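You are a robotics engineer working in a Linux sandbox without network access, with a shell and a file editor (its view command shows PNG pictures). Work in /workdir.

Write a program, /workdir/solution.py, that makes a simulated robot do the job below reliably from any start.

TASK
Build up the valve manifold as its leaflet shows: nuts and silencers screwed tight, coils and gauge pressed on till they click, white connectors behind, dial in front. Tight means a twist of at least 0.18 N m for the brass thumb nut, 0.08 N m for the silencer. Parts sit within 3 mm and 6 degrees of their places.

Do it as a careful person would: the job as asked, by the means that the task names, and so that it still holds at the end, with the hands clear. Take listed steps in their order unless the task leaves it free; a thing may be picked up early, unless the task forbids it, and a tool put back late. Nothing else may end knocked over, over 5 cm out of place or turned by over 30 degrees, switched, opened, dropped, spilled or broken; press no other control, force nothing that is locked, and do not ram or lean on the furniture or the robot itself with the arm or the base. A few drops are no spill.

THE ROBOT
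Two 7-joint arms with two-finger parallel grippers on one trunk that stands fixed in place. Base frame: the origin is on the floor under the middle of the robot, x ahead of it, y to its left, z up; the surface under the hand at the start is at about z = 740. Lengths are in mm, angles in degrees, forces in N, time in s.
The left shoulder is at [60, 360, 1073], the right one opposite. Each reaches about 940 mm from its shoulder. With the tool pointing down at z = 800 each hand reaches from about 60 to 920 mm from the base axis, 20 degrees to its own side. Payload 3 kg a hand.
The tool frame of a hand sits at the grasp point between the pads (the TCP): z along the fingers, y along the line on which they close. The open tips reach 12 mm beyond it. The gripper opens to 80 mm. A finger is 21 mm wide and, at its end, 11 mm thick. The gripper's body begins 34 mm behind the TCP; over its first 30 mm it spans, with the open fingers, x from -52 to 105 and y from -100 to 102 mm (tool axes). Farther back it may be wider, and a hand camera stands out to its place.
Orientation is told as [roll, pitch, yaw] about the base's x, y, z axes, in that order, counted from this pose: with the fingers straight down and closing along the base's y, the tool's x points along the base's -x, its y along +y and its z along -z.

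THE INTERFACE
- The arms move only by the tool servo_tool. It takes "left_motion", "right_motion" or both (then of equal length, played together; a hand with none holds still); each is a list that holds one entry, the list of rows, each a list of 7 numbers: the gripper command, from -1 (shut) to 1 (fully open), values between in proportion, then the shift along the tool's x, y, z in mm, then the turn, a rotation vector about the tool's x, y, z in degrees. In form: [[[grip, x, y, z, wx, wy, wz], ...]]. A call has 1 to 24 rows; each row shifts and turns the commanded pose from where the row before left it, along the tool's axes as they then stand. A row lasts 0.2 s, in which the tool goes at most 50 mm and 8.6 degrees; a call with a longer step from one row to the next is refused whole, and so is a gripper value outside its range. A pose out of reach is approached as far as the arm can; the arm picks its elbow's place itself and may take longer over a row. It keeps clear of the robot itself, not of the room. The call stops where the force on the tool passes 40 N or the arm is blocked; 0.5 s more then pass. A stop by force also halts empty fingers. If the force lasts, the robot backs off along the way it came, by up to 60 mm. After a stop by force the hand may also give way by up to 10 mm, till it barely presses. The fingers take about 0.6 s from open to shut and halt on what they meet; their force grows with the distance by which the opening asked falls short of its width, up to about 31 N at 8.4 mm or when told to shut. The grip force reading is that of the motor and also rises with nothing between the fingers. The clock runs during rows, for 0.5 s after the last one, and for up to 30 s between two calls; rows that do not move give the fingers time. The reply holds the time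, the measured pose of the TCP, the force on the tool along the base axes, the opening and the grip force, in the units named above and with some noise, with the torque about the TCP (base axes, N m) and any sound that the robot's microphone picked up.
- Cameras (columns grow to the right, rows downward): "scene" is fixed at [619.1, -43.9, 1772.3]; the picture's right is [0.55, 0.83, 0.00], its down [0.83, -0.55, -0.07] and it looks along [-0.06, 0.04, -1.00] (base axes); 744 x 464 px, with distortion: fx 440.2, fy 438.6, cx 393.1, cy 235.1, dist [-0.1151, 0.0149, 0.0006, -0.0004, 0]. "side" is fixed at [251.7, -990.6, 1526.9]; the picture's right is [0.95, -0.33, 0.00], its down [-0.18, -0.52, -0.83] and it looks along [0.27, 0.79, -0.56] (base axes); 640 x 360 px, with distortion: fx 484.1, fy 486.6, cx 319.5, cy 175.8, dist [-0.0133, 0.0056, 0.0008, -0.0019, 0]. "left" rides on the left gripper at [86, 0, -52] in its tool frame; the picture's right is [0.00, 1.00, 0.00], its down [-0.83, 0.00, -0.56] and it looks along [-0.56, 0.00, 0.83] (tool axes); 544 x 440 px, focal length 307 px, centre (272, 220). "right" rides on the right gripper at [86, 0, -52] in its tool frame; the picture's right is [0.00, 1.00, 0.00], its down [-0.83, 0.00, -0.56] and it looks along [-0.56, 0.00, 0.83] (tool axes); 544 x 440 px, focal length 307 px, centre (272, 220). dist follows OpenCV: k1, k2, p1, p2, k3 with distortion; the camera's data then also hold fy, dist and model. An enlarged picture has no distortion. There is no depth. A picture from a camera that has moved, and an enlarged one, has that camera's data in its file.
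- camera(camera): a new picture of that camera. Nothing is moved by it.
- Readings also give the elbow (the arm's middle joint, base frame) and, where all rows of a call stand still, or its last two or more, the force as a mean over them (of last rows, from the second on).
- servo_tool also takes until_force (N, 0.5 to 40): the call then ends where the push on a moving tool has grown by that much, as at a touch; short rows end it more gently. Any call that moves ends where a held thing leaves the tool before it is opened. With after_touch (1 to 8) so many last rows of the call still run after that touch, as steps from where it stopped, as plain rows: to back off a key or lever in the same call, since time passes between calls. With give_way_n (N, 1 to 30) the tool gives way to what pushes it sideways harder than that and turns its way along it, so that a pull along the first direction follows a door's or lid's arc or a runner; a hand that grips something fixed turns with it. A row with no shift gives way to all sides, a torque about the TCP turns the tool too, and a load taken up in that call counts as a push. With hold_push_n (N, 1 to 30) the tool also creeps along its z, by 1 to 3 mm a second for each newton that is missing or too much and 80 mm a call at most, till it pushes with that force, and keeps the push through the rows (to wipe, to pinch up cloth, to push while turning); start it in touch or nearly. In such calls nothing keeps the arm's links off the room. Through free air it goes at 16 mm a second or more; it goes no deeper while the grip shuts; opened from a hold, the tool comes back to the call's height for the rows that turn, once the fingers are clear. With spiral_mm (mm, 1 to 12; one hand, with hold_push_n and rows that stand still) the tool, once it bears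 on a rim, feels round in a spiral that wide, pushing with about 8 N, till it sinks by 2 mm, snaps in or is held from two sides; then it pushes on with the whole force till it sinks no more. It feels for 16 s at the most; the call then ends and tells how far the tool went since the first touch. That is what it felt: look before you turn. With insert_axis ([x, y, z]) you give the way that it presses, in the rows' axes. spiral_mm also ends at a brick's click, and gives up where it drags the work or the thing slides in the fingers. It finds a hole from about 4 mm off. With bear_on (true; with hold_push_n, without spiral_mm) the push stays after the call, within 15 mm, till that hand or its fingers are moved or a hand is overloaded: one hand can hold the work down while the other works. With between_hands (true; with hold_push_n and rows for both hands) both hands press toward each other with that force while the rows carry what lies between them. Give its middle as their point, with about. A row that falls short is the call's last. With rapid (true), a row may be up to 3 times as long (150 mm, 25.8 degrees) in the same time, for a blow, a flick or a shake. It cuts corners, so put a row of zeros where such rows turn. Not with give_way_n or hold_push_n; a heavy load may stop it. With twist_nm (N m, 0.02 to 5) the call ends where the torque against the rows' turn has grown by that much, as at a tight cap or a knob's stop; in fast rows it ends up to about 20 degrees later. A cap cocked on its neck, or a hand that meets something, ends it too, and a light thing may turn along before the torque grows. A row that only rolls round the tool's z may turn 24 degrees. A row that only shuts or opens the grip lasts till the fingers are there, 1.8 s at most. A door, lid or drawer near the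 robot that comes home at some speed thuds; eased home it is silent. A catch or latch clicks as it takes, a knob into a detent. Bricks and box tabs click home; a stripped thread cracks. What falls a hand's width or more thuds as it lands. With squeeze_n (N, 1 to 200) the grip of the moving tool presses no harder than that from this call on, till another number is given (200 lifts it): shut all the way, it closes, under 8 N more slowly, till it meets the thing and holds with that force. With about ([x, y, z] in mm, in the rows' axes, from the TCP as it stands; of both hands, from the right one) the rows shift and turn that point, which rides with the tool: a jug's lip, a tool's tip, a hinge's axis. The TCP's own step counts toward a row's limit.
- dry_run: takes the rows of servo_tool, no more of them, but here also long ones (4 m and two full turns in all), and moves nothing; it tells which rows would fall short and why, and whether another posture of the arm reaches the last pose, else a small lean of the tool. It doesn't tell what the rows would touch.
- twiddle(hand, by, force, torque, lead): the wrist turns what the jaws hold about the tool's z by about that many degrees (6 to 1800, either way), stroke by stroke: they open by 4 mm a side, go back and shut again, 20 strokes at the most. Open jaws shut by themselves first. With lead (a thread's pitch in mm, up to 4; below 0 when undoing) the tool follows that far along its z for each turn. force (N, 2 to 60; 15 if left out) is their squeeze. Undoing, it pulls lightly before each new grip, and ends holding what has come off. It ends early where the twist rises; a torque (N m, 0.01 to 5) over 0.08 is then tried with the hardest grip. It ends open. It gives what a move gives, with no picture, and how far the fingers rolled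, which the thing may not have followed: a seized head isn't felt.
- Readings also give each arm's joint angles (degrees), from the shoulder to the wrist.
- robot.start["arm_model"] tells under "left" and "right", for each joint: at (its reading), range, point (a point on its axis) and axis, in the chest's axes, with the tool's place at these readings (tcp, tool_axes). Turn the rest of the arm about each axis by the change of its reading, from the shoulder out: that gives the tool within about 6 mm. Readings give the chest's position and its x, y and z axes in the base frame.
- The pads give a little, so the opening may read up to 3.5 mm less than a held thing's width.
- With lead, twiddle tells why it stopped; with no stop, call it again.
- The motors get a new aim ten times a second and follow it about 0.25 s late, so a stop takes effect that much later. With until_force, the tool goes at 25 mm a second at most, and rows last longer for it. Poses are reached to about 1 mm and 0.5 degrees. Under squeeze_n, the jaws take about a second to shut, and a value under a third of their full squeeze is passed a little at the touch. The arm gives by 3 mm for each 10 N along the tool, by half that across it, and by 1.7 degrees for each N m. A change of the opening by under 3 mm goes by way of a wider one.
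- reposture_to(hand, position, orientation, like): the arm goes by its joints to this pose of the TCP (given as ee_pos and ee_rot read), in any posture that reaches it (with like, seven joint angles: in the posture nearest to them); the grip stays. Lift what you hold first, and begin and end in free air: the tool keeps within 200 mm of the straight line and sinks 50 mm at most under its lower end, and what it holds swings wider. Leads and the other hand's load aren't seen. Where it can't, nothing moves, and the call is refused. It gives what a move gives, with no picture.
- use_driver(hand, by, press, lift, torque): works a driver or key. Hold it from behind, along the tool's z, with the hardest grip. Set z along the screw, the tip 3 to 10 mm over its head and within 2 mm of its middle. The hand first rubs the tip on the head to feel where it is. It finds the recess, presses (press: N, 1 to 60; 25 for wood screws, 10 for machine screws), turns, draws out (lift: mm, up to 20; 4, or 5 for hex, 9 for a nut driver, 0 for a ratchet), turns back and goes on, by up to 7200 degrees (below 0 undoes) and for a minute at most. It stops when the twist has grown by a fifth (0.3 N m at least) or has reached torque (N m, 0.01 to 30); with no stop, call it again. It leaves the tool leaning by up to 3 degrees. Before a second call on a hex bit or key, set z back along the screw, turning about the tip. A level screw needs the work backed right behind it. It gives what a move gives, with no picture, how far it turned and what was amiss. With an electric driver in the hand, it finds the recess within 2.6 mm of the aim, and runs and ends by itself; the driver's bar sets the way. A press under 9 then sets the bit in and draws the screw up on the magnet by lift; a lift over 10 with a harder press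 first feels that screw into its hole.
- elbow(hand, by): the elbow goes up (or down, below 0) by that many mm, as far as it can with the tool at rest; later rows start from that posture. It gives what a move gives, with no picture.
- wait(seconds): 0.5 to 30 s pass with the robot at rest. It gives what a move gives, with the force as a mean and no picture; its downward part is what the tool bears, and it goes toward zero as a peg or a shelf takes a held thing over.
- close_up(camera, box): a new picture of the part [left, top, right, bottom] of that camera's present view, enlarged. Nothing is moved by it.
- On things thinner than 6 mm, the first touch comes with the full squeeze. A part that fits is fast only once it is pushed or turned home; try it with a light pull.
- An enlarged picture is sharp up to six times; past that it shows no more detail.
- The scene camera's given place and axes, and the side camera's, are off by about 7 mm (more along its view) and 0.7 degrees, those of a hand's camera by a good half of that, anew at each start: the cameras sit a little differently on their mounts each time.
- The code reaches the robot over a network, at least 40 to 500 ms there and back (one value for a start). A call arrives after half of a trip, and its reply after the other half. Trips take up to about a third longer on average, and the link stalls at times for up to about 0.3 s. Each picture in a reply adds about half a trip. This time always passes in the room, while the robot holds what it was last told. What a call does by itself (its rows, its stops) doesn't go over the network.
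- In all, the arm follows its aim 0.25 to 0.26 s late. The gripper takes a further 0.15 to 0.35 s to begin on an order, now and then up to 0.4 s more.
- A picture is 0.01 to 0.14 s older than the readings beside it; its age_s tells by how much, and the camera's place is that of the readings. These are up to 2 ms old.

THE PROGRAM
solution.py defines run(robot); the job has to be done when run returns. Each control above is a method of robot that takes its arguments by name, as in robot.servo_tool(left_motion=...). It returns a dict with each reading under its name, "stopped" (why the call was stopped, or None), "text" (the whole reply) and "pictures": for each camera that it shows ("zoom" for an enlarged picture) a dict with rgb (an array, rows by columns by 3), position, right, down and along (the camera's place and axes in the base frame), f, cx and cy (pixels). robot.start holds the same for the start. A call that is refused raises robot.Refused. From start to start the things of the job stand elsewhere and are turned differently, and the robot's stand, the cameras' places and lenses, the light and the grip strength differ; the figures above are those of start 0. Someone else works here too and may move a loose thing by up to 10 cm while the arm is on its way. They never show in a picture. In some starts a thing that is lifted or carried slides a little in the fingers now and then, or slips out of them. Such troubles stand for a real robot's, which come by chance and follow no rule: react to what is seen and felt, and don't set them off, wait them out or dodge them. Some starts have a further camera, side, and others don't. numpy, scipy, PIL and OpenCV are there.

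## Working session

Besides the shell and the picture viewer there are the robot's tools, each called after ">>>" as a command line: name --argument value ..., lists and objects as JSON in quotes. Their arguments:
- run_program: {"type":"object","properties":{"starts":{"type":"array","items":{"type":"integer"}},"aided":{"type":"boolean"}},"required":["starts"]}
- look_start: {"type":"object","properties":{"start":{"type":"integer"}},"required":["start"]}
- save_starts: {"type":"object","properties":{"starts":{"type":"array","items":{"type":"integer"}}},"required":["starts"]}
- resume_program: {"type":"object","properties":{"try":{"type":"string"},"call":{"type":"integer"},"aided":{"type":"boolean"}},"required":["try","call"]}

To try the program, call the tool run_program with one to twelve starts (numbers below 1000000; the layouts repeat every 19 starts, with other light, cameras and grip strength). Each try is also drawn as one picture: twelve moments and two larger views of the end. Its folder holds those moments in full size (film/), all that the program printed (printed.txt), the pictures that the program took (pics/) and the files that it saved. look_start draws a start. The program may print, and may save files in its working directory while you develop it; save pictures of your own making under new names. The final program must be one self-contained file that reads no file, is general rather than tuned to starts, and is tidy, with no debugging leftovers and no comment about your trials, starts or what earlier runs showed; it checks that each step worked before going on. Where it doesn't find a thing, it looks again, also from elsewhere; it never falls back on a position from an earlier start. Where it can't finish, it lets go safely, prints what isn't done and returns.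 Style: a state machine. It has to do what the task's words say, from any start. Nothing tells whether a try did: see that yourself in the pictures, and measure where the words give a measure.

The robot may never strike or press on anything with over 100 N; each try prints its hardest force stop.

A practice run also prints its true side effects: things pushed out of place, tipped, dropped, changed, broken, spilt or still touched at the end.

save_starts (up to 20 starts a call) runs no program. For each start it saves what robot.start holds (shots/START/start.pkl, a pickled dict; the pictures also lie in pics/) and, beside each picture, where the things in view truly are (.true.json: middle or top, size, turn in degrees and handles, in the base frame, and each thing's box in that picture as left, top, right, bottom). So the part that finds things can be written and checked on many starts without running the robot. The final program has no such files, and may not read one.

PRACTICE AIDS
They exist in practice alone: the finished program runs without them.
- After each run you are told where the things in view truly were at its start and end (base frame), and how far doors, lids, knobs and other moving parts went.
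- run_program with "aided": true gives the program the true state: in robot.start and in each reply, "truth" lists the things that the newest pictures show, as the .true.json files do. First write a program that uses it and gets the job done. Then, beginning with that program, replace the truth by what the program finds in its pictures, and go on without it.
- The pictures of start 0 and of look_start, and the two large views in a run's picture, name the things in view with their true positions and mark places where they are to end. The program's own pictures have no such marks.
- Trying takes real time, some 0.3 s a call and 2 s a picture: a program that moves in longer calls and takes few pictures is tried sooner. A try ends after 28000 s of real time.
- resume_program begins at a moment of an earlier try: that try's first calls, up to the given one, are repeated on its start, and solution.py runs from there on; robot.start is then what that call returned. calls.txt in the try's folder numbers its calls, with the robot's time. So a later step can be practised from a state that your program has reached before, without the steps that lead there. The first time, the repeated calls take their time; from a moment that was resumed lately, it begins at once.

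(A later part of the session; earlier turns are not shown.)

```bash
cd /workdir; cat src/10_base.py src/20_shapes.py
```

```text
"""Builds up the valve manifold as its leaflet shows.

Lengths are in mm, angles in degrees, forces in N. A pose is a 4 x 4 matrix in the
base frame unless its name says otherwise.
"""
import collections
import copy
import dataclasses
import functools
import itertools
import math
import re

import cv2
import numpy as np
from scipy.optimize import least_squares
from scipy.spatial.transform import Rotation


class Trouble(Exception):
    """A step did not go as planned."""


# ---------------------------------------------------------------- poses

def vec(*values):
    return np.array(values, float)


def unit(v):
    return v / np.maximum(np.linalg.norm(v, axis=-1, keepdims=True), 1e-9)


def shift(x=0.0, y=0.0, z=0.0):
    pose = np.eye(4)
    pose[:3, 3] = x, y, z
    return pose


def turn(x=0.0, y=0.0, z=0.0):
    """The pose of a rotation vector."""
    pose = np.eye(4)
    pose[:3, :3] = cv2.Rodrigues(np.radians(vec(x, y, z)))[0]
    return pose


def inverse(pose):
    result = np.eye(4)
    result[:3, :3] = pose[:3, :3].T
    result[:3, 3] = -pose[:3, 3] @ pose[:3, :3]
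    return result


def apply(pose, points):
    return np.asarray(points, float) @ pose[:3, :3].T + pose[:3, 3]


def rotation_vector(pose):
    return np.degrees(Rotation.from_matrix(pose[:3, :3]).as_rotvec())


def placed(pose, position):
    """The same orientation at another position."""
    result = pose.copy()
    result[:3, 3] = position
    return result


def blend(start, end, share):
    """The pose that share of the way from one pose to another."""
    change = inverse(start) @ end
    return start @ shift(*share * change[:3, 3]) @ turn(*share * rotation_vector(change))


def swing(start, end):
    """The shortest rotation vector that takes one direction into another."""
    axis = np.cross(start, end)
    return unit(axis) * math.degrees(math.atan2(np.linalg.norm(axis), np.dot(start, end)))


def angle_between(a, b):
    return math.degrees(math.acos(np.clip(unit(a) @ unit(b), -1, 1)))


def heading(direction):
    return math.degrees(math.atan2(direction[1], direction[0]))


def distance(a, b):
    return float(np.linalg.norm(a[:3, 3] - b[:3, 3]))


def twist(a, b):
    return float(np.linalg.norm(rotation_vector(inverse(a) @ b)))


UP = vec(0, 0, 1)
DOWN = turn(y=180)


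def tool_down(yaw=0.0, pitch=0.0):
    """A hand pointing down; a positive pitch makes its camera look down more steeply."""
    return turn(z=yaw) @ turn(y=pitch) @ DOWN


# ---------------------------------------------------------------- shapes

def spread(start, end, spacing):
    """Points on the lines from start to end."""
    count = math.ceil(np.linalg.norm(end - start, axis=-1).max() / spacing) + 1
    return np.linspace(start, end, count).reshape(-1, 3)


class Solid:
    """A convex prism: an outline drawn up from one height to another in its own frame."""

    def __init__(self, outline, low, high, colour, frame=None):
        frame = np.eye(4) if frame is None else frame
        outline = np.array(outline, float)
        sides = np.roll(outline, -1, axis=0) - outline
        walls = unit(np.stack([sides[:, 1], -sides[:, 0], np.zeros(len(sides))], axis=1))
        self.colour, self.is_round = colour, len(outline) > 8
        self.bottom, self.top = (apply(frame, np.c_[outline, np.full(len(outline), z)]) for z in (low, high))
        self.corners = np.concatenate([self.bottom, self.top])
        self.normals = np.concatenate([walls, [-UP, UP]]) @ frame[:3, :3].T
        self.offsets = (self.corners @ self.normals.T).max(axis=0)
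        self.centre = self.corners.mean(axis=0)
        self.radius = np.linalg.norm(self.corners - self.centre, axis=1).max()
        self.is_thin = np.ptp(outline, axis=0).max() < 9

    def edges(self):
        """Start, end, the normals of both faces, and whether the faces blend."""
        count = len(self.bottom)
        for k in range(count):
            following = (k + 1) % count
            yield self.bottom[k], self.bottom[following], self.normals[k], self.normals[-2], False
            yield self.top[k], self.top[following], self.normals[k], self.normals[-1], False
            yield self.bottom[k], self.top[k], self.normals[k], self.normals[k - 1], self.is_round

    def gap(self, points):
        """Roughly the distance of points from the solid, negative inside it."""
        return (points @ self.normals.T - self.offsets).max(axis=-1)

    def hides(self, points, eye, grow):
        """Whether the solid, grown by that much, stands between the points and the eye."""
        ahead = points @ self.normals.T - self.offsets - grow
        rate = (eye - points) @ self.normals.T
        crossing = -ahead / np.where(abs(rate) < 1e-9, 1e-9, rate)
        enter = np.where(rate < 0, crossing, 0).max(axis=1)
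        leave = np.where(rate >= 0, crossing, 1).min(axis=1)
        return np.maximum(enter, 0) < np.minimum(leave, 1)

    def rims(self, spacing):
        """Points along the lower and the upper outline."""
        return [np.concatenate([spread(a, b, spacing) for a, b in zip(ring, np.roll(ring, -1, axis=0))])
                for ring in (self.bottom, self.top)]

    def skin(self, spacing):
        """Points that cover the solid's surface."""
        rims = self.rims(spacing)
        points = np.concatenate([spread(*rims, spacing)] + [spread(rim, rim * 0 + rim.mean(0), spacing) for rim in rims])
        cells = np.round(points / (0.75 * spacing)).astype(int)
        return np.concatenate([points[np.unique(cells, axis=0, return_index=True)[1]], self.corners])

    def patches(self, spacing):
        """Points on the faces, and for each its normal times the area that it stands for."""
        stride = max(1, len(self.bottom) // 8)
        low, high = self.bottom[::stride], self.top[::stride]
        quads = [(low[k - 1], low[k], high[k], high[k - 1]) for k in range(len(low))]
        for ring in (low[::-1], high):
            middle = ring.mean(axis=0)
            quads += [ring] if len(ring) == 4 else [(middle, ring[k - 1], ring[k], middle) for k in range(len(ring))]
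        points, areas = [], []
        for a, b, c, d in quads:
            counts = [max(1, round(np.linalg.norm(side) / spacing)) for side in (b - a, c - b)]
            for u, v in itertools.product(*((np.arange(count) + 0.5) / count for count in counts)):
                along, across = (1 - v) * (b - a) + v * (c - d), (1 - u) * (d - a) + u * (c - b)
                points.append(a + u * (b - a) + v * across)
                areas.append(np.cross(along, across) / np.prod(counts))
        return np.array(points), np.array(areas)


def box(xs, ys, zs, colour=None):
    return Solid([(xs[0], ys[0]), (xs[1], ys[0]), (xs[1], ys[1]), (xs[0], ys[1])], *zs, colour)


def rod(radius, zs, colour=None, frame=None, sides=24):
    angles = (np.arange(sides) + 0.5) * 2 * math.pi / sides
    return Solid(radius * np.c_[np.cos(angles), np.sin(angles)], *zs, colour, frame)


class Shape:
    """Solids with round marks on their faces, and points along their edges and on their faces.

    rests are the shape's own directions that can point up when it lies on the table;
    prints are solids within which its faces have another colour, or no certain one.
    """

    def __init__(self, solids, rings=(), rests=((0, 0, 1),), prints=(), spacing=2.0, bevel=0.35, roughness=0.35):
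        self.solids, self.rests, self.roughness = solids, unit(np.array(rests, float)), roughness
        self.colour = solids[0].colour
        self.least_agreement = 0.22 if self.colour in ("steel", "white") else 0.3
        self.corners = np.concatenate([solid.corners for solid in solids])
        self.centre = (self.corners.min(axis=0) + self.corners.max(axis=0)) / 2
        self.radius = np.linalg.norm(self.corners - self.centre, axis=1).max()
        self.main_axis = (abs(solids[0].normals[-1]) if solids[0].is_round else np.ptp(self.corners, axis=0)).argmax()
        self.is_flat, self.has_stem = np.ptp(self.corners[:, 2]) < 10, self.corners[:, 2].min() < 0
        self.skin = np.concatenate([solid.skin(1.5 * spacing) for solid in solids])
        self.hull = np.concatenate([solid.skin(1.8 if solid.is_thin else 2.5 * spacing) for solid in solids]
                                   + [rim for solid in solids for rim in solid.rims(4 if solid.is_round else 1.2)])
        marks = []
        for solid in solids:
            for start, end, first, second, blends in solid.edges():
                count = max(1, round(np.linalg.norm(end - start) / spacing))
                outward = unit(first + second)
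                for share in (np.arange(count) + 0.5) / count:
                    point = start + share * (end - start) - (0 if blends else bevel) * outward
                    marks.append((point, unit(end - start), first, second, outward, blends, False, solid.colour))
        for frame, radius in rings:
            for angle in np.arange(0, 360, 30 if radius < 10 else 10):
                rim = frame @ turn(z=angle) @ shift(radius)
                marks.append((rim[:3, 3], rim[:3, 1], rim[:3, 2], rim[:3, 2], -rim[:3, 0], False, True, self.colour))
        (self.points, self.tangents, self.first, self.second,
         self.outward, self.blends, self.is_ring, self.colours) = map(np.array, zip(*marks))
        self.patches, patch = [], max(4.5, math.sqrt(np.linalg.norm(solids[0].patches(100)[1], axis=1).sum() / 110))
        for solid in solids:
            points, areas = solid.patches(patch)
            bare = np.ones(len(points), bool)
            for other in solids:
                bare &= (other.gap(points + 0.3 * unit(areas)) > 0) | (other is solid)
            for painted in [*prints, *(rod(radius, (-0.1, 0.1), None, frame) for frame, radius in rings), solid]:
                inside = bare & (painted.gap(points) < 0.01)
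                bare &= ~inside
                if painted.colour and inside.any():
                    self.patches.append((painted.colour, points[inside], areas[inside]))

    def gap(self, points):
        return np.min([solid.gap(points) for solid in self.solids], axis=0)

    def resting(self, orientation, place):
        """The pose in which the shape touches the table with its centre over that place."""
        corners = apply(placed(orientation, 0), self.corners - self.centre)
        return placed(orientation, (place[0], place[1], TABLE_Z - corners[:, 2].min())) @ shift(*-self.centre)


def bores(radius, places, low, high):
    """Both mouths of upright holes through a part."""
    return [(frame, radius) for x, y in places for frame in (shift(x, y, high), shift(x, y, low) @ DOWN)]


def valve_shape(colour):
    return Shape([box((-28, 28), (-10, 10), (0, 24), colour), rod(4, (24, 42), "steel", shift(ARMATURE_X), 12),
                  box((-28.35, -23), (-10.35, 10.35), (8.2, 23.7), "black")],
                 rests=[(0, 0, 1), (0, 1, 0), (0, -1, 0), (1, 0, 0), (-1, 0, 0), (0.45, 0, -1)],
                 prints=[box((-18, 18), (-11, 11), (8, 23)), rod(8, (23, 43), frame=shift(ARMATURE_X))])


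TABLE_Z = 740.0
MANIFOLD_HEIGHT = 32.0
ARMATURE_X = 14.0
STUD_X, STUD_Y = -16.0, 86.0
STATIONS = (54.0, 18.0, -18.0, -54.0)
PORTS = np.array([(x, y, 0) for y in STATIONS for x in (-10, 0, 10)], float)
PINS = np.array([(x, y, 0) for y in STATIONS for x in (-21, 21)], float)
SOCKETS = np.array([(8, 127, 0), (12, -124, 0), (12, -170, 0)], float)

RACK_HOLES = np.array([(0, 60, 0), (0, 0, 0), (0, -52, 0)], float)

MANIFOLD = Shape(
    [box((-32, 32), (-192, 147), (-26, 0), "steel"), box((-36, 36), (-210, 165), (-32, -26), "black")]
    + [rod(3, (0, 45), "steel", shift(STUD_X, y), 8) for y in (-STUD_Y, STUD_Y)]
    + [rod(2, (0, 9), "steel", shift(*pin), 6) for pin in PINS]
    + [rod(6, (32, 46), "steel", shift(0, y, -15) @ turn(y=-90), 8) for y in STATIONS + (127,)], spacing=3)
RACK = Shape(
    [box((-20, 20), (-70, 80), (-17, 0), "steel"), box((-34, 34), (-70, 280), (-20, -17), "steel")]
    + [box((-24, 24), (y - 5, y + 5), (-17, -8), "steel") for y in (115, 165, 215, 265)], spacing=4)
LEAFLET = Shape([box((0, 60), (-275, 240), (0, 340), "white")], spacing=30)
LEAFLET_LEAN = 18.0
# The room that is left to the leaflets of the workplaces to the right and the left: foot and span, from the manifold.
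NEIGHBOURS = [(125, (-1000, -428)), (240, (385, 900))]

SHAPES = {
    "gasket": Shape([box((-28, 28), (-10, 10), (0, 2), "orange")],
                    bores(2.75, [(x, 0) for x in (-21, -10, 0, 10, 21)], 0, 2), bevel=0.15),
    "blue valve": valve_shape("blue"),
    "yellow valve": valve_shape("yellow"),
    "red valve": valve_shape("red"),
    "block": Shape([box((-28, 28), (-10, 10), (0, 24), "green")], [(shift(x) @ DOWN, 2.75) for x in (-21, 21)],
                   rests=[(0, 0, 1), (0, 1, 0), (1, 0, 0), (0, 0, -1)]),
    "bar": Shape([box((-9, 9), (-97, 97), (0, 8), "steel")], bores(3.75, [(0, -STUD_Y), (0, STUD_Y)], 0, 8),
                 rests=[(0, 0, 1), (1, 0, 0)], spacing=3.5),
    "nut": Shape([rod(13, (5.3, 15), "brass"), rod(8, (0, 5.3), "brass", sides=12)], bores(3.4, [(0, 0)], 0, 15),
                 rests=[(0, 0, 1), (0, 0, -1), (1, 0, 0)], bevel=0.2, roughness=0.45),
    "coil": Shape([box((-11, 11), (-11, 11), (0, 24), "black"), box((11, 18.7), (-8, 8), (4, 20), "white")],
                  bores(4.5, [(0, 0)], 0, 24), rests=[(0, 0, 1), (0, 1, 0), (1, 0, 0), (-1, 0, 0)],
                  spacing=1.5, bevel=0.45),
    "silencer": Shape([rod(10.9, (6, 34), "white"), rod(8.4, (0, 6), "brass", sides=12),
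                       rod(4.7, (-8, 0), "brass", sides=12)], rests=[(1, 0, 0), (0, 0, -1), (0, 0, 1)], roughness=0.7),
    "gauge": Shape([rod(20, (-10, 10), "black", shift(z=30.3) @ turn(y=90), 32),
                    box((-7, 7), (-7, 7), (0, 11), "brass"), rod(4, (-12, 0), "steel", sides=12)],
                   [(shift(-10, 0, 30.3) @ turn(y=-90), 18.1)],
                   rests=[(0, 0, 1), (1, 0, 0), (-1, 0, 0), (0, 1, 0.38), (0, -1, 0.38)],
                   prints=[rod(17, (-1, 1), "white", shift(-10, 0, 30.3) @ turn(y=90))]),
}
HALF_TURNS = [np.eye(4), turn(z=180)]
ALL_TURNS = [turn(z=angle) for angle in range(0, 360, 15)]


def twins(kind):
    """The turns about its own z that leave a part as it was."""
    if kind in ("nut", "silencer"):
        return ALL_TURNS
    return HALF_TURNS if kind in ("gasket", "block", "bar") else HALF_TURNS[:1]
```

```bash
cd /workdir; cat src/45_scene.py src/60_hand.py
```

```text
# ---------------------------------------------------------------- what is known about the bench

BENCH_FRONT = -112.0


@dataclasses.dataclass(eq=False)
class Part:
    kind: str
    pose: np.ndarray

    @property
    def shape(self):
        return SHAPES[self.kind]

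    @property
    def centre(self):
        return apply(self.pose, self.shape.centre)


@dataclasses.dataclass(eq=False)
class Seat:
    """A place for a part, and how the part goes in; the heights count from the place."""

    kind: str
    pose: np.ndarray
    entry: float            # the part is lowered by feel from here
    drop: float             # it may be let go from here
    caught: float           # under this it has gone in, and isn't stopped by a rim
    passes: tuple = ()      # the steps that fasten the part once it is in
    torque: float = 0.0     # N m at which a screwed part counts as tight
    cost: float = 0.0
    is_on_table: bool = False
    passes_done: int = 0

    @property
    def passes_left(self):
        return self.passes[self.passes_done:]

    def height(self, pose):
        return pose[2, 3] - self.pose[2, 3]

    def holds(self, part):
        """Whether the part sits here, or waits here to be pressed or screwed home."""
        aside = np.linalg.norm(part.pose[:2, 3] - self.pose[:2, 3])
        highest = self.caught if self.passes_left else 2.2
        if part.kind != self.kind or aside > 2.2 or not -2.2 < self.height(part.pose) < highest:
            return False
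        if self.torque:
            return angle_between(part.pose[:3, 2], UP) < (12 if self.passes_left else 5)
        return min(twist(part.pose @ twin, self.pose) for twin in twins(self.kind)) < 4.5


def leaflet_seats(manifold):
    """The seats in the order in which the leaflet fills them.

    A nut screwed down alone would tip the bar up over the nearest valve, so the nuts take turns:
    one is run near to the bar, the other levels it, and then each is tightened.
    """
    def seats(kinds, places, *details):
        return [Seat(kind, manifold @ shift(*place), *details) for kind, place in zip(kinds, places)]

    return (seats(["gasket"] * 4, [(0, y, 0) for y in STATIONS], 11, 4, 6)
            + seats(["blue valve", "yellow valve", "block", "red valve"], [(0, y, 2) for y in STATIONS], 9, 2, 4.5)
            + seats(["bar"], [(STUD_X, 0, 26)], 22, 0, 3)
            + seats(["nut"], [(STUD_X, STUD_Y, 34)], 14, 6, 8.7, ("level", "tighten"), 0.18)
            + seats(["nut"], [(STUD_X, -STUD_Y, 34)], 14, 6, 8.7, ("near", "tighten"), 0.18)
            + seats(["coil"] * 3, [(ARMATURE_X, STATIONS[k], 26) for k in (0, 1, 3)], 21, 0, 9, ("press",))
            + seats(["gauge"], SOCKETS[:1], 16, 0, 5, ("press",))
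            + seats(["silencer"] * 2, SOCKETS[1:], 12, 3, 6.5, ("tighten",), 0.08))


def overlap(shape, pose, other, other_pose, grow):
    """The share of a shape's skin that lies within another shape grown by that much."""
    if np.linalg.norm(apply(pose, shape.centre) - apply(other_pose, other.centre)) > shape.radius + other.radius:
        return 0.0
    return float(np.mean(other.gap(apply(inverse(other_pose) @ pose, shape.skin[::3])) < grow))


def is_double(shape, pose, other_pose):
    """Whether two poses of a shape are too alike to be those of two things."""
    apart = np.linalg.norm(apply(pose, shape.centre) - apply(other_pose, shape.centre))
    return apart < 10 and abs(pose[:3, shape.main_axis] @ other_pose[:3, shape.main_axis]) > 0.95


def leaflet_pose(manifold, foot):
    return manifold @ shift(foot, 0, -MANIFOLD_HEIGHT) @ turn(y=LEAFLET_LEAN)


class Scene:
    """The fixed things and the parts, where they were last seen."""

    def __init__(self, manifold):
        self.manifold, self.seats = manifold, leaflet_seats(manifold)
        self.rack, self.rack_home, self.leaflet = None, None, leaflet_pose(manifold, 200)
        self.neighbours = [(box((0, 400), span, (-150, 340)), inverse(leaflet_pose(manifold, foot))) for foot, span in NEIGHBOURS]
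        self.parts, self.shunned = [], []
        self.leeway = 0.0   # how far a hand may be planned into things, to be tried by feel

    def occupant(self, seat):
        return next((part for part in self.parts if seat.holds(part)), None)

    def open_seats(self):
        return [seat for seat in self.seats if seat.passes_left or not self.occupant(seat)]

    def next_seat(self):
        seats = self.open_seats()
        if seats and seats[0].kind == "nut":
            nuts = [seat for seat in seats if seat.kind == "nut"]
            return min(nuts, key=lambda seat: (bool(self.occupant(seat)), seat.passes_done, "near" not in seat.passes))
        return next(iter(seats), None)

    def loose(self, kind=None):
        return [part for part in self.parts
                if kind in (None, part.kind) and not any(seat.holds(part) for seat in self.seats)]

    def stands(self, shape):
        """The poses, other than on the table, in which a shape can stand upright."""
        poses = [seat.pose for seat in self.seats if SHAPES[seat.kind] is shape]
        if shape is SHAPES["gauge"]:
            poses.append(self.seats[-1].pose)
        if self.rack is not None and shape in (SHAPES["gauge"], SHAPES["silencer"]):
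            poses += [self.rack @ shift(*hole) for hole in RACK_HOLES]
        return poses

    def floors(self, shape, pose):
        return {stand[2, 3] for stand in self.stands(shape) if distance(stand, pose) < 7}

    def bears_on_rack(self, part):
        sunk = apply(shift(z=-3) @ part.pose, part.shape.skin)
        return self.rack is not None and RACK.gap(apply(inverse(self.rack), sunk)).min() < -0.3

    def things(self, *without):
        fixed = [(MANIFOLD, self.manifold)] + ([] if self.rack is None else [(RACK, self.rack)])
        return fixed + [(part.shape, part.pose) for part in self.parts if part not in without]

    def cloud(self, centre, *without):
        """Points on all the things that a hand at this place could meet."""
        points = np.concatenate([apply(pose, shape.hull) for shape, pose in self.things(*without)])
        away = np.linalg.norm(points - centre, axis=1)
        return points[(away < np.where(points[:, 2] > TABLE_Z + 12, 170, 100)) & (points[:, 2] > TABLE_Z + 1)]

    def gaps(self, points, *without):
        """How far each point is from the nearest thing, as far as that is under 10 mm."""
        middle = points.mean(axis=0)
        spread = np.linalg.norm(points - middle, axis=1).max()
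        gaps = [LEAFLET.gap(apply(inverse(self.leaflet), points))]
        for shape, pose in self.things(*without):
            local, centre = apply(inverse(pose), points), apply(inverse(pose), middle)
            gaps += [solid.gap(local) for solid in shape.solids if solid.gap(centre) < spread + 10]
        return np.min(gaps, axis=0)

    def is_free(self, shape, pose, limit=0.15):
        """Whether a shape in this pose is on the bench and takes room that nothing else has."""
        if apply(inverse(self.manifold) @ pose, shape.centre)[0] < BENCH_FRONT:
            return False
        stands = (MANIFOLD, RACK) if self.floors(shape, pose) else ()
        return all(overlap(shape, pose, other, other_pose, -1.5) < limit if other is not shape
                   else overlap(shape, pose, other, other_pose, 0.6) < limit + 0.35 and not is_double(shape, pose, other_pose)
                   for other, other_pose in self.things() + [(LEAFLET, self.leaflet)] if other not in stands)

    def abroad(self, points):
        """From 0 to 1, how far points lie out among the neighbours' things."""
        y = apply(inverse(self.manifold), points)[..., 1]
        return ramp(y, -335, -400) + ramp(y, 260, 350)

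    def plausibility(self, shape, pose):
        """From 0 to 1, how likely a shape is to lie like this."""
        skin = apply(pose, shape.skin)
        is_flat = (shape.rests @ pose[2, :3] > 0.996) & (skin[:, 2].min() < TABLE_Z + 1.5)
        gap = self.gaps(skin).min()
        support = 1.0 if is_flat[0] else 0.9 if is_flat.any() or gap < 2.5 else 0.75
        clash = ramp(gap, -1.5, -4) if pose[2, 2] < 0.99 else 0
        return support * (1 - 0.15 * self.abroad(pose[:3, 3])) * (1 - 0.3 * clash)

    def leaflet_gap(self, points):
        return min(solid.gap(apply(back, points)).min() for solid, back in [(LEAFLET, inverse(self.leaflet)), *self.neighbours])


# ---------------------------------------------------------------- hands

SAFE_Z = 845.0
TIP, PAD_HALF, WIDE_OPEN = 12.0, 10.5, 80.0
# A finger is thin from its tip to the knuckle, and thick behind that.
THIN, THICK, KNUCKLE = 11.8, 22.4, -4.0
BODY_BOXES = np.array([[(-30, 30), (-102, 102), (-110, -33)], [(-52, -28), (-16, 16), (-82, -44)],
                       [(70, 108), (-16, 16), (-85, -47)], [(30, 75), (-8, 8), (-112, -66)],
                       [(-72, 72), (-72, 72), (-150, -112)], [(-50, 50), (-50, 50), (-300, -105)]], float)
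BODY_BALLS, BALL_RADIUS = np.array([(0, -55, -72.0), (0, 55, -79.5)]), 50.0
BODY_POINTS = np.concatenate([box(*sides).skin(25) for sides in BODY_BOXES])
NO_LOAD = np.zeros((0, 3))
# The share of a hand's miss that is taken for drift of its aim; the rest is the joints' coarseness.
DRIFT_GAIN = 0.3


def finger_points(opening):
    half = opening / 2
    return np.array([(x, sign * y, z) for x in (-PAD_HALF, PAD_HALF) for sign in (-1, 1)
                     for y, z in ((half, TIP), (half + THIN, TIP), (half + THICK, KNUCKLE))])


class Hand:
    """One arm with its gripper and camera."""

    def __init__(self, robot, side):
        self.robot, self.side = robot, side
        self.outward = 1 if side == "left" else -1
        self.shoulder = np.array(robot.start["chest position"]) + robot.start["arm_model"][side]["point"][0]
        self.balls = BODY_BALLS * (1, self.outward, 1)
        self.park = placed(tool_down(), (450, 400 * self.outward, 1000))
        self.lens, self.sounds, self.load = Lens(), "", NO_LOAD
        self.read(robot.start)
        self.aim, self.grip, self.first_joints = self.pose.copy(), WIDE_OPEN, self.joints

    def read(self, reply):
        self.pose = shift(*reply[self.side + "_ee_pos"])
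        angles = Rotation.from_euler("xyz", reply[self.side + "_ee_rot"], degrees=True)
        self.pose[:3, :3] = angles.as_matrix() @ DOWN[:3, :3]
        self.opening = reply[self.side + "_gripper_width"]
        self.joints = [float(angle) for angle in reply[self.side + "_joint angles"]]
        self.torque = reply[self.side + "_wrist_torque"][2]
        self.stopped = reply.get("stopped")
        self.sounds += "".join(re.findall(r"^heard:.*", reply["text"], re.MULTILINE))

    def lean_and_roll(self, pose):
        """An orientation as a lean from straight down and a yaw, and the middle of the wrist's range of yaws."""
        lean = swing(-UP, pose[:3, 2])
        yaw = heading(-(turn(*-lean) @ pose)[:3, 0])
        middle = heading(pose[:3, 3] - self.shoulder) - 45 * self.outward
        return lean, (yaw - middle + 180) % 360 - 180 + middle, middle

    def reaches(self, pose):
        _, yaw, middle = self.lean_and_roll(pose)
        wrist = apply(inverse(pose @ shift(z=-210)), self.shoulder)
        stretch = math.hypot(math.hypot(wrist[0], wrist[1]) - 88, wrist[2])
        return stretch < 708 and abs(yaw - middle) < 152

    def outline(self, pose):
        """Points on the hand, its open fingers and what it carries."""
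        return apply(pose, np.concatenate([BODY_POINTS, finger_points(WIDE_OPEN), self.load]))

    def raised(self, pose):
        """The pose, lifted if need be till the hand and its load clear all the parts."""
        return shift(z=max(SAFE_Z - self.outline(pose)[:, 2].min(), 0)) @ pose

    def facing(self, point, away, orientation):
        """The pose in which the camera has the point in its middle, that far away."""
        camera = placed(orientation, 0) @ self.lens.mount
        return placed(orientation, point - away * camera[:3, 2] - camera[:3, 3])

    def path(self, poses, step, angle=7.5, ease=False):
        """Poses in short steps from the present aim through the given ones; with ease, the last grow shorter."""
        for start, end in zip([self.aim, *poses], poses):
            (lean0, yaw0, _), (lean1, yaw1, _) = self.lean_and_roll(start), self.lean_and_roll(end)
            turning = np.linalg.norm(lean1 - lean0) + abs(yaw1 - yaw0)
            count = math.ceil(max(distance(start, end) / step, turning / angle, 0.5))
            shares = np.arange(1, count + 1.0)
            if ease and end is poses[-1]:
                shares = np.r_[shares[:-1], count - vec(0.45, 0.15, 0.03, 0)]
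            for share in shares / count:
                yield placed(turn(*(lean0 + share * (lean1 - lean0))) @ tool_down(yaw0 + share * (yaw1 - yaw0)),
                             start[:3, 3] + share * (end - start)[:3, 3])

    def row(self, *change):
        return [float(value) for value in (2 * self.grip / WIDE_OPEN - 1, *(change or [0] * 6))]

    def rows(self, path):
        poses = [self.aim, *path]
        changes = [inverse(start) @ end for start, end in zip(poses, poses[1:])]
        return [self.row(*change[:3, 3], *rotation_vector(change)) for change in changes]

    def play(self, rows, **options):
        """Runs rows of any number; tells whether they were stopped."""
        for first in range(0, len(rows), 24):
            batch = rows[first:first + 24]
            self.read(self.robot.servo_tool(**{self.side + "_motion": [batch]}, **options))
            for row in batch:
                self.aim = self.aim @ shift(*row[1:4]) @ turn(*row[4:])
            if self.stopped:
                self.aim = self.pose.copy()
                break
        return bool(self.stopped)

    def can_follow(self, poses):
        rows = self.rows(self.path(poses, 250, 70))
        return "short" not in self.robot.dry_run(**{self.side + "_motion": [rows]})["text"]

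    def move(self, *poses, step=40.0):
        """Goes through these poses in free air and comes to rest at the last."""
        goal = poses[-1]
        if not self.play(self.rows(self.path(poses, step, ease=True)) + [self.row()] * 2):
            self.aim = blend(self.aim, self.pose, DRIFT_GAIN)
            self.settle(goal, 1.8)
        if self.stopped or distance(self.pose, goal) > 5 or twist(self.pose, goal) > 3:
            raise Trouble(f"the {self.side} hand did not get to {goal[:3, 3].round()}")

    def is_wound_up(self):
        """Whether the arm's free joints have crept toward their ends."""
        return max(abs(self.joints[0]), abs(self.joints[2])) > 115

    def reposture(self):
        """Takes the parked arm back to the posture that it began with."""
        self.read(self.robot.reposture_to(hand=self.side, position=self.park[:3, 3].tolist(),
                                          orientation=[0, 0, 0], like=self.first_joints))
        self.aim = self.pose.copy()

    def settle(self, goal, tolerance=1.1):
        """Takes out what is left between the hand and a pose close by."""
        for _ in range(3):
            if self.stopped or max(distance(self.pose, goal), 2 * twist(self.pose, goal)) < tolerance:
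                break
            self.aim = blend(self.aim, self.pose, 0.5)
            self.feel(goal, 8, 4)

    def feel(self, goal, force, step):
        """Creeps toward a pose; tells whether the hand met something on the way."""
        start, line = self.aim, (goal - self.aim)[:3, 3]
        if not self.play(self.rows(self.path([goal], step)) + [self.row()], until_force=force):
            self.aim = blend(self.aim, self.pose, DRIFT_GAIN)
        elif "row's line" in self.stopped:
            self.aim = blend(start, goal, np.clip((self.pose - start)[:3, 3] @ line / (line @ line + 1e-6), 0, 1))
        return bool(self.stopped)

    def rub(self, offsets, push):
        """Goes through level offsets from the present aim while pushing straight down."""
        path = [shift(*offset[:2]) @ self.aim for offset in offsets]
        downward = [float(value) for value in -self.aim[2, :3]]
        if not self.play(self.rows(path), hold_push_n=push, insert_axis=downward):
            self.aim[2, 3] = self.pose[2, 3]

    def roll(self, angle, **options):
        """Turns about the tool's z, clockwise from behind; tells whether that was stopped."""
        count = math.ceil(abs(angle) / 20 + 1e-6)
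        return self.play([self.row(0, 0, 0, 0, 0, angle / count)] * count, **options)

    def mean_torque(self):
        readings = []
        for _ in range(4):
            self.play([self.row()] * 2)
            readings.append(self.torque)
        return np.mean(readings)

    def set_grip(self, opening, **options):
        self.grip = min(opening, WIDE_OPEN)
        self.play([self.row()] * 3, **options)

    def holds(self, width, slack=0.0):
        """With slack the part was taken askew: it may be held wider, or have flipped flat between the pads."""
        return max(0 if slack else width - 3.5, 0.8) < self.opening < width + 1.5 + slack

    def look(self, point=None, span=None):
        """A picture; with a point, enlarged so that it shows span mm around it."""
        if point is None:
            picture = self.robot.camera(camera=self.side)["pictures"][self.side]
        else:
            local = apply(inverse(self.pose @ self.lens.mount), point)
            size = PICTURE_SIZE * np.clip(span * FOCAL / local[2] / PICTURE_SIZE[1], 1 / 6, 0.98)
            corner = np.clip((PICTURE_SIZE - size) / 2 + FOCAL * local[:2] / local[2], 0, PICTURE_SIZE - size)
            edges = [int(value) for value in (*corner, *(corner + size))]
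            picture = self.robot.close_up(camera=self.side, box=edges)["pictures"]["zoom"]
        axes = np.stack([picture[name] for name in ("right", "down", "along")], axis=1)
        tool = np.eye(4)
        tool[:3, :3] = Rotation.from_matrix(axes @ CAMERA_IN_TOOL[:3, :3].T).as_matrix()
        tool[:3, 3] = picture["position"] - apply(tool, CAMERA_IN_TOOL[:3, 3])
        return View(self.lens, tool, self.opening, picture)


# ---------------------------------------------------------------- routes and viewpoints

def leaflet_room(scene, hand, pose, points):
    return min(scene.leaflet_gap(points), scene.leaflet_gap(apply(pose, hand.balls)) - BALL_RADIUS)


def is_clear(scene, hand, pose, margin):
    """Whether the hand reaches a pose, above the parts and off the leaflet."""
    points = hand.outline(pose)
    return hand.reaches(pose) and points[:, 2].min() > SAFE_Z - 8 and leaflet_room(scene, hand, pose, points) > margin


def route(scene, hand, goal):
    """Waypoints from one raised pose to another."""
    ends = [leaflet_room(scene, hand, pose, hand.outline(pose)) for pose in (hand.aim, goal)]
    margin = min(20, min(ends) - 1)
    for back, rise in ((0, 0), (0, 30), (45, 0), (45, 40), (100, 50), (170, 80)):
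        detour = shift(-back, 0, rise)
        way = [detour @ hand.aim, detour @ goal, goal] if back or rise else [goal]
        if all(is_clear(scene, hand, pose, margin) for pose in list(hand.path(way, 30, 12))[1:-1]):
            return way
    raise Trouble(f"no way for the {hand.side} hand to {goal[:3, 3].round()}")


def viewpoint(scene, hand, points, others, taken, away):
    """A pose from which the hand's camera sees most of the points, and otherwise than from the poses taken."""
    centre, options = points.mean(axis=0), []
    sights = [(pose @ hand.lens.mount)[:3, 3] - centre for pose in taken]
    near_yaw = hand.lean_and_roll(taken[0] if taken else hand.aim)[1]
    for yaw, pitch in itertools.product(range(-150, 151, 30), (-22, 0, 22)):
        pose = hand.raised(hand.facing(centre, away, tool_down(yaw, pitch)))
        if is_clear(scene, hand, pose, 20):
            view = View(hand.lens, pose, WIDE_OPEN)
            apart = min((angle_between(view.camera[:3, 3] - centre, sight) for sight in sights), default=90)
            turning = abs(hand.lean_and_roll(pose)[1] - near_yaw)
            options.append((2.5 * ramp(apart, 38, 10) - 3 * in_sight(view, points, others).mean()
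                            + turning / 250 + abs(pitch) / 100 + RANDOM.uniform(0, 0.15), pose))
    if not options:
        raise Trouble(f"the {hand.side} hand can't look at {centre.round()}")
    return min(options, key=lambda option: option[0])[1]
```

```bash
cd /workdir; cat dev/t_right.py; cat dev/env.py; cat dev/hook.py; cat dev/build.sh; cat /tmp/c7.py
```

```text
exec(open('/workdir/dev/env.py').read())
# usage: t_right.py seed count kinds...
rng=np.random.default_rng(int(sys.argv[1])); N=int(sys.argv[2]); kinds=sys.argv[3:]
RUNS=['030_start21','030_start43','030_start52','027_start1','027_start7','027_start18','025_start8','025_start9','025_start13','025_start17','025_start4']
H=[FakeHand('right'),FakeHand('left')]
def case(kind):
    while True:
        name=RUNS[rng.integers(len(RUNS))]; R=Run(name)
        ss=[s for s in R.snaps if s['tag']=='reviewed' and s['subject'] and s['subject'][0]==kind]
        if not ss: continue
        s=ss[rng.integers(len(ss))]; sc=R.scene(s); seat=sc.next_seat()
        if seat is None or seat.kind!=kind or sc.occupant(seat) or not sc.loose(kind): continue
        part=min(sc.loose(kind),key=lambda p:distance(p.pose,s['subject'][1])); sh=part.shape
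        for other in sc.loose(kind):
            if other is not part: sc.parts.remove(other)
        rests=[r for r in sh.rests if r[2]<1]; rest=rests[rng.integers(len(rests))] if rng.random()<.5 else rests[0]
        for _ in range(30):
            pose=sh.resting(turn(z=rng.uniform(0,360))@turn(*swing(rest+1e-6,UP)),part.centre+rng.normal(0,30,3))
            if sc.gaps(apply(pose,sh.skin),part).min()>0.5 and apply(inverse(sc.manifold)@pose,sh.centre)[0]>-100:
                part.pose=pose; return name,round(s['t']),sc,seat,part,rest
def chain(sc,seat,verbose=True):
    out=[]
    for i in range(8):
        t0=time.process_time(); p=next_plan(sc,H,seat); t=round(time.process_time()-t0)
        if not p: out.append(f'NONE({t}s)'); break
        if isinstance(p,Slide): out.append(f'slide {p.part.kind[:4]} {np.linalg.norm(p.way):.0f} ({t}s)'); p.part.pose=shift(*p.way)@p.part.pose; continue
        out.append(f"{'' if p.part.kind==seat.kind else p.part.kind+' '}w{p.grasp.width:.0f} c{p.cost-p.seat.cost:.1f} {lean_of(p.pick):.0f}/{lean_of(p.target@p.grasp.pose):.0f} >{'SEAT' if p.seat is seat else np.round(p.seat.pose[2,:3],1).tolist() if p.seat.is_on_table else 'socket'} ({t}s)")
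        if p.seat is seat: break
        sh=p.part.shape; p.part.pose=shift(*rng.normal(0,1.5,2))@sh.resting(turn(z=rng.normal(0,2))@righted(sh,p.target),apply(p.target,sh.centre)) if p.seat.is_on_table else p.target
    else: out.append('LOOP')
    return out
if __name__=='__main__':
  for k in range(N):
    for kind in kinds:
        name,t,sc,seat,part,rest=case(kind); pickle.dump((name,t,sc.manifold,sc.rack,sc.leaflet,[(p.kind,p.pose) for p in sc.parts],[q.passes_done for q in sc.seats]),open(f'/tmp/case_{sys.argv[1]}_{k}_{kind[:3]}.pkl','wb'))
        print(k,kind,rest.round(1),apply(inverse(sc.manifold),part.centre)[:2].round(),end=' : ',flush=True); print(' | '.join(chain(sc,seat)),flush=True)
import pickle,time,glob,json,os,sys
for f in sorted(glob.glob('/workdir/src/*.py')): exec(compile(open(f).read(),f,'exec'))
np.set_printoptions(precision=2,suppress=True,linewidth=200)
def pp(p): return f'{p[:3,3]} r{rotation_vector(p).round(1)}'
def unpack(d,lens):
    v=View.__new__(View); v.__dict__.update(d); v.lens=lens; v.maps={}
    if 'jpg' in d: v.rgb=cv2.imdecode(d['jpg'],1)[:,:,::-1].copy()
    v.size=vec(*v.rgb.shape[1::-1]); return v
def loadrun(path):
    d=pickle.load(open(path,'rb')); L={}
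    for s,m in d['mounts'].items(): L[s]=Lens(); L[s].mount=m
    for k in ('survey','close','cal'): d[k]=[unpack(x,L[s]) for s,x in d.get(k,[])]
    d['lens']=L; return d
class FakeHand(Hand):
    def __init__(s,side,shoulder=None,lens=None):
        s.side=side; s.outward=1 if side=='left' else -1; s.shoulder=vec(60,360*s.outward,1073) if shoulder is None else shoulder
        s.balls=BODY_BALLS*(1,s.outward,1); s.load=NO_LOAD; s.lens=lens or Lens(); s.aim=s.park=placed(tool_down(),(450,400*s.outward,1000))
class Run:
    def __init__(s,name):
        s.d=d=pickle.load(open(f'/workdir/runs/{name}/data.pkl','rb')); s.L={}
        for k,m in d['mounts'].items(): s.L[k]=Lens(); s.L[k].mount=m; s.L[k].gain=d['gains'][k]
        s.F=d['frame']; s.snaps=d['snaps']; s.hands=[FakeHand(k,d['shoulders'][k],s.L[k]) for k in('right','left')]; s.cache={}
    def view(s,n):
        if n not in s.cache: x=s.d['views'][n]; s.cache[n]=unpack(x,s.L[x['side']])
        return s.cache[n]
    def snap(s,n,tag=None): return [x for x in s.snaps if n in x['views'] and tag in(None,x['tag'])][-1]
    def scene(s,x):
        sc=Scene(s.F); sc.rack=sc.rack_home=x['rack']; sc.leaflet=x['leaflet']; sc.parts=[Part(k,p) for k,p in x['parts']]
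        for q,f in zip(sc.seats,x.get('done',[])): q.passes_done=f
        return sc
def draw(im,view,shape,pose,others=(),col=None,sc=1):
    e=Edges(shape,pose,view,others,1.2)
    if not e.count: return
    uv=(view.project(apply(pose,shape.points[e.index]))+.5)*sc-.5
    for (u,v),s in zip(uv,e.support()):
        cv2.circle(im,(int(u*16),int(v*16)),14,col or ((0,255,0) if s>.3 else (255,0,255)),-1,cv2.LINE_AA,4)
def crop(im,view,P,span,size=320,sc=1):
    u,v=view.project(P)*sc; r=span/2*view.scale(P)*sc; k=size/2/r
    return cv2.warpAffine(im,np.array([[k,0,size/2-u*k],[0,k,size/2-v*k]]),(size,size),flags=cv2.INTER_CUBIC)
def shot(view,items,P,span,size=320,label='',others=()):
    sc=max(1,size/(span*view.scale(P))); im=cv2.resize(view.rgb,None,fx=sc,fy=sc,interpolation=cv2.INTER_CUBIC)
    for s,p in items: draw(im,view,s,p,others,sc=sc)
    im=np.ascontiguousarray(crop(im,view,P,span,size,sc)[::-1,::-1]); cv2.putText(im,label,(3,13),0,.45,(255,255,0),1); return im
def sheet(ims,cols,f='/tmp/a.png'):
    ims=list(ims); ims+=[ims[0]*0]*(-len(ims)%cols)
    cv2.imwrite(f,np.vstack([np.hstack(ims[i:i+cols]) for i in range(0,len(ims),cols)])[:,:,::-1])
KIND={'valve gasket':'gasket','blanking block':'block','clamp bar':'bar','solenoid coil':'coil','brass thumb nut':'nut'}
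def truepose(t):
    k=KIND.get(t['name'],t['name']); s=SHAPES[k]
    return k,shift(*t['centre'])@turn(z=t.get('yaw',-90)+90)@shift(*-s.centre)


# ---- development hook
import pickle, time, traceback
np.set_printoptions(precision=2, suppress=True, linewidth=200)
LOG=[]; VIEWS=[]; SNAPS=[]; CLOCK=[0.0]; JOB=[None]; TRUTH=[None]
def note(*a):
    LOG.append(f'{CLOCK[0]:6.1f} '+' '.join(str(x) for x in a))
    with open('log.txt','a') as f: f.write(LOG[-1]+'\n')
def pp(p): return f'{p[:3,3]} r{rotation_vector(p).round(1)}'
def rel(p): return pp(inverse(JOB[0].scene.manifold)@p)
_read=Hand.read
def read(s,r):
    _read(s,r); CLOCK[0]=r['t']; s.force=np.array(r[s.side+'_ft_force']); s.squeeze=r[s.side+'_gripper_force']
    x=[l for l in r['text'].split('\n') if l.strip() and not l.startswith(('stops so far','stopped in row','left_','right_','chest','t:','left joints','right joints'))]
    if x and r['t']>0: note('      text',x)
    if r.get('stopped'): note('      stop',s.side,r['stopped'][:70],s.force)
Hand.read=read
_look=Hand.look
def look(s,*a):
    v=_look(s,*a); v.n=len(VIEWS)
    VIEWS.append(dict(side=s.side,tool=v.tool,opening=v.opening,focal=v.focal,size=v.size,centre=v.centre,jpg=cv2.imencode('.jpg',v.rgb[:,:,::-1],[1,96,cv2.IMWRITE_JPEG_SAMPLING_FACTOR,cv2.IMWRITE_JPEG_SAMPLING_FACTOR_444])[1],t=CLOCK[0],truth=TRUTH[0],drift=v.tool[:3,3]-s.pose[:3,3]))
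    return v
Hand.look=look
def wrap(cls,name,after):
    f=getattr(cls,name)
    def g(s,*a,**k):
        r=f(s,*a,**k); after(s,r,*a,**k); return r
    setattr(cls,name,g)
def after_feel(s,r,goal,force,step):
    if r or force in(3,CLICK_FORCE) or force>25 or step==1.5: note('    feel',force,r,'miss',s.pose[:3,3]-goal[:3,3],'F',s.force,'w',s.opening)
wrap(Hand,'feel',after_feel)
wrap(Hand,'set_grip',lambda s,r,o,**k: note('    grip',round(o,1),k,'->',s.opening,s.squeeze,s.force) if o==0 else 0)
wrap(Hand,'rub',lambda s,r,o,p: note('    rub',np.round(o[0][:2],1),rel(s.pose if JOB[0].held is None else s.pose@JOB[0].held),s.force))
wrap(Hand,'mean_torque',lambda s,r: note('    torque',round(r,3)))
wrap(Hand,'roll',lambda s,r,a,**k: note('    roll',round(a,1),r,'yaw',round(s.lean_and_roll(s.pose)[1],1),'T',s.torque,s.force) if a>0 else 0)
def snap(tag,views,**k):
    sc=JOB[0].scene; SNAPS.append(dict(tag=tag,t=CLOCK[0],views=[v.n for v in views],parts=[(p.kind,p.pose.copy()) for p in sc.parts],rack=sc.rack,leaflet=sc.leaflet,done=[q.passes_done for q in sc.seats],**k))
_review=review
def review(scene,views,subject=None):
    before={p:p.pose for p in scene.parts}; snap('review',views,subject=None if subject is None else scene.parts.index(subject)); t=time.process_time()
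    result=_review(scene,views,subject)
    for p,q in before.items():
        if p is subject or p not in scene.parts or distance(p.pose,q)>1.5 or twist(p.pose,q)>5:
            note('   ','SUBJ' if p is subject else 'also',p.kind,'GONE' if p not in scene.parts else '',rel(p.pose),'d',apply(p.pose,p.shape.centre)-apply(q,p.shape.centre),round(twist(p.pose,q),1),'a',round(Fit(p.shape,p.pose,views,scene.things(p)).agreement,2),'v',[v.n for v in views])
    snap('reviewed',views,subject=None if subject is None else (subject.kind,subject.pose))
    return result
_stock=take_stock
def take_stock(scene,views,whole):
    before=list(scene.parts); t=time.process_time(); _stock(scene,views,whole); snap('stock',views)
    for p in scene.parts:
        if p not in before: note('    found',p.kind,p.centre.round(1),'tilt',round(angle_between(p.pose[:3,2],UP)),'yaw',round(heading(p.pose[:3,0])))
    note('    stock',len(scene.parts),'rack',scene.rack is not None and rel(scene.rack),'leaflet',rel(scene.leaflet),'cpu',round(time.process_time()-t),'v',[v.n for v in views])
_held=fit_held
def fit_held(shape,pose,view,contact):
    r=_held(shape,pose,view,contact); snap('held',[view],kind=JOB[0].part.kind,before=pose,after=r.pose,contact=contact)
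    note('    held d',apply(r.pose,shape.centre)-apply(pose,shape.centre),'r',rotation_vector(r.pose@inverse(pose)).round(1),'a',round(r.agreement,2),'v',view.n); return r
_adjust=adjust
def adjust(s,f):
    r=_adjust(s,f); note('    adjust',len(s),pp(r[0]),round(r[1],3)); return r
_match=match_manifold
def match_manifold(v,f,reach,y):
    r=_match(v,f,reach,y)
    if reach[0]>50: note('    match',round(float(r[0]),2))
    return r
class Spy:
    def __init__(s,r): s.r=r; s.start=r.start; s.Refused=r.Refused
    def __getattr__(s,a):
        def f(**k):
            r=getattr(s.r,a)(**k)
            if 'truth' in r: TRUTH[0]=r['truth']
            if a=='dry_run' and 'short' in r['text']: note('      dry',r['text'][:300])
            return r
        return f
def save():
    j=JOB[0]; pickle.dump(dict(frame=j.scene.manifold,mounts={h.side:h.lens.mount for h in j.hands},gains={h.side:h.lens.gain for h in j.hands},shoulders={h.side:h.shoulder for h in j.hands},views=VIEWS,snaps=SNAPS),open('data.pkl','wb'))
def jrun(self):
    state=self.locate; JOB[0]=self; t0=time.time()
    while state:
        try:
            name=state.__name__; t=time.process_time()
            if name not in('stroke',): note(name)
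            state=state()
            if name in('choose','approach') and isinstance(self.plan,Slide): p=self.plan; note('   SLIDE',p.part.kind,p.hand.side,rel(p.pick),'way',p.way,'cpu',round(time.process_time()-t,1))
            elif name in('choose','approach') and self.plan:
                p=self.plan; note('  ',self.scene.seats.index(self.seat),p.part.kind,p.hand.side,'cost',round(p.cost,1),'w',p.grasp.width,p.grasp.opening,'G',pp(p.grasp.pose),'lean',round(lean_of(p.pick)),round(lean_of(p.target@p.grasp.pose)),'' if p.seat is self.seat else 'ASIDE '+rel(p.seat.pose),'out',p.way_out if p.way_out.any() else '','cpu',round(time.process_time()-t,1))
            if name=='insert': note('    at',pp(inverse(self.plan.target)@self.hand.pose@self.held),self.hand.sounds)
            if name=='start_screwing': note('    span',self.hand.side,np.round(self.stroke_ends))
            if name=='choose': note('    joints',[np.round(h.joints).astype(int).tolist() for h in self.hands]); save(); STOP(self)
        except (Trouble,self.robot.Refused) as trouble:
            note('TROUBLE',name,trouble); print(f'{CLOCK[0]:.0f} {name}: {trouble}')
            state=None if state==self.finish else self.recover
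    note('END real',round(time.time()-t0))
Job.run=jrun
def STOP(job): pass
def run(robot):
    try: Job(Spy(robot)).run()
    except Exception: note('CRASH',traceback.format_exc()); print(traceback.format_exc()[-600:])
    finally: save()
#!/bin/sh
cd /workdir; cat src/*.py dev/hook.py "$@" > solution.py; python -m py_compile solution.py
exec(open('/workdir/dev/env.py').read())
H=[FakeHand('right'),FakeHand('left')]
for name,t in [x.split('@') for x in sys.argv[1:]]:
    R=Run(name); s=[s for s in R.snaps if s['tag']=='reviewed' and s['t']<=float(t)][-1]; sc=R.scene(s); print(name)
    for i in range(9):
        seat=sc.next_seat()
        if seat.kind!='gasket': break
        t0=time.time(); p=next_plan(sc,H,seat)
        if not p: print('NONE'); break
        if isinstance(p,Slide): print('  slide',p.part.kind,p.way); p.part.pose=shift(*p.way)@p.part.pose; continue
        print('  ',p.part.kind,round(p.cost,1),p.grasp.width,round(p.grasp.opening),round(p.grasp.slack),p.hand.side,'lean',round(lean_of(p.pick)),round(lean_of(p.target@p.grasp.pose)),pp(inverse(sc.manifold)@p.target),round(time.time()-t0),flush=True)
        p.part.pose=p.part.shape.resting(righted(p.part.shape,p.target),apply(p.target,p.part.shape.centre)) if p.seat.is_on_table else p.target
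```

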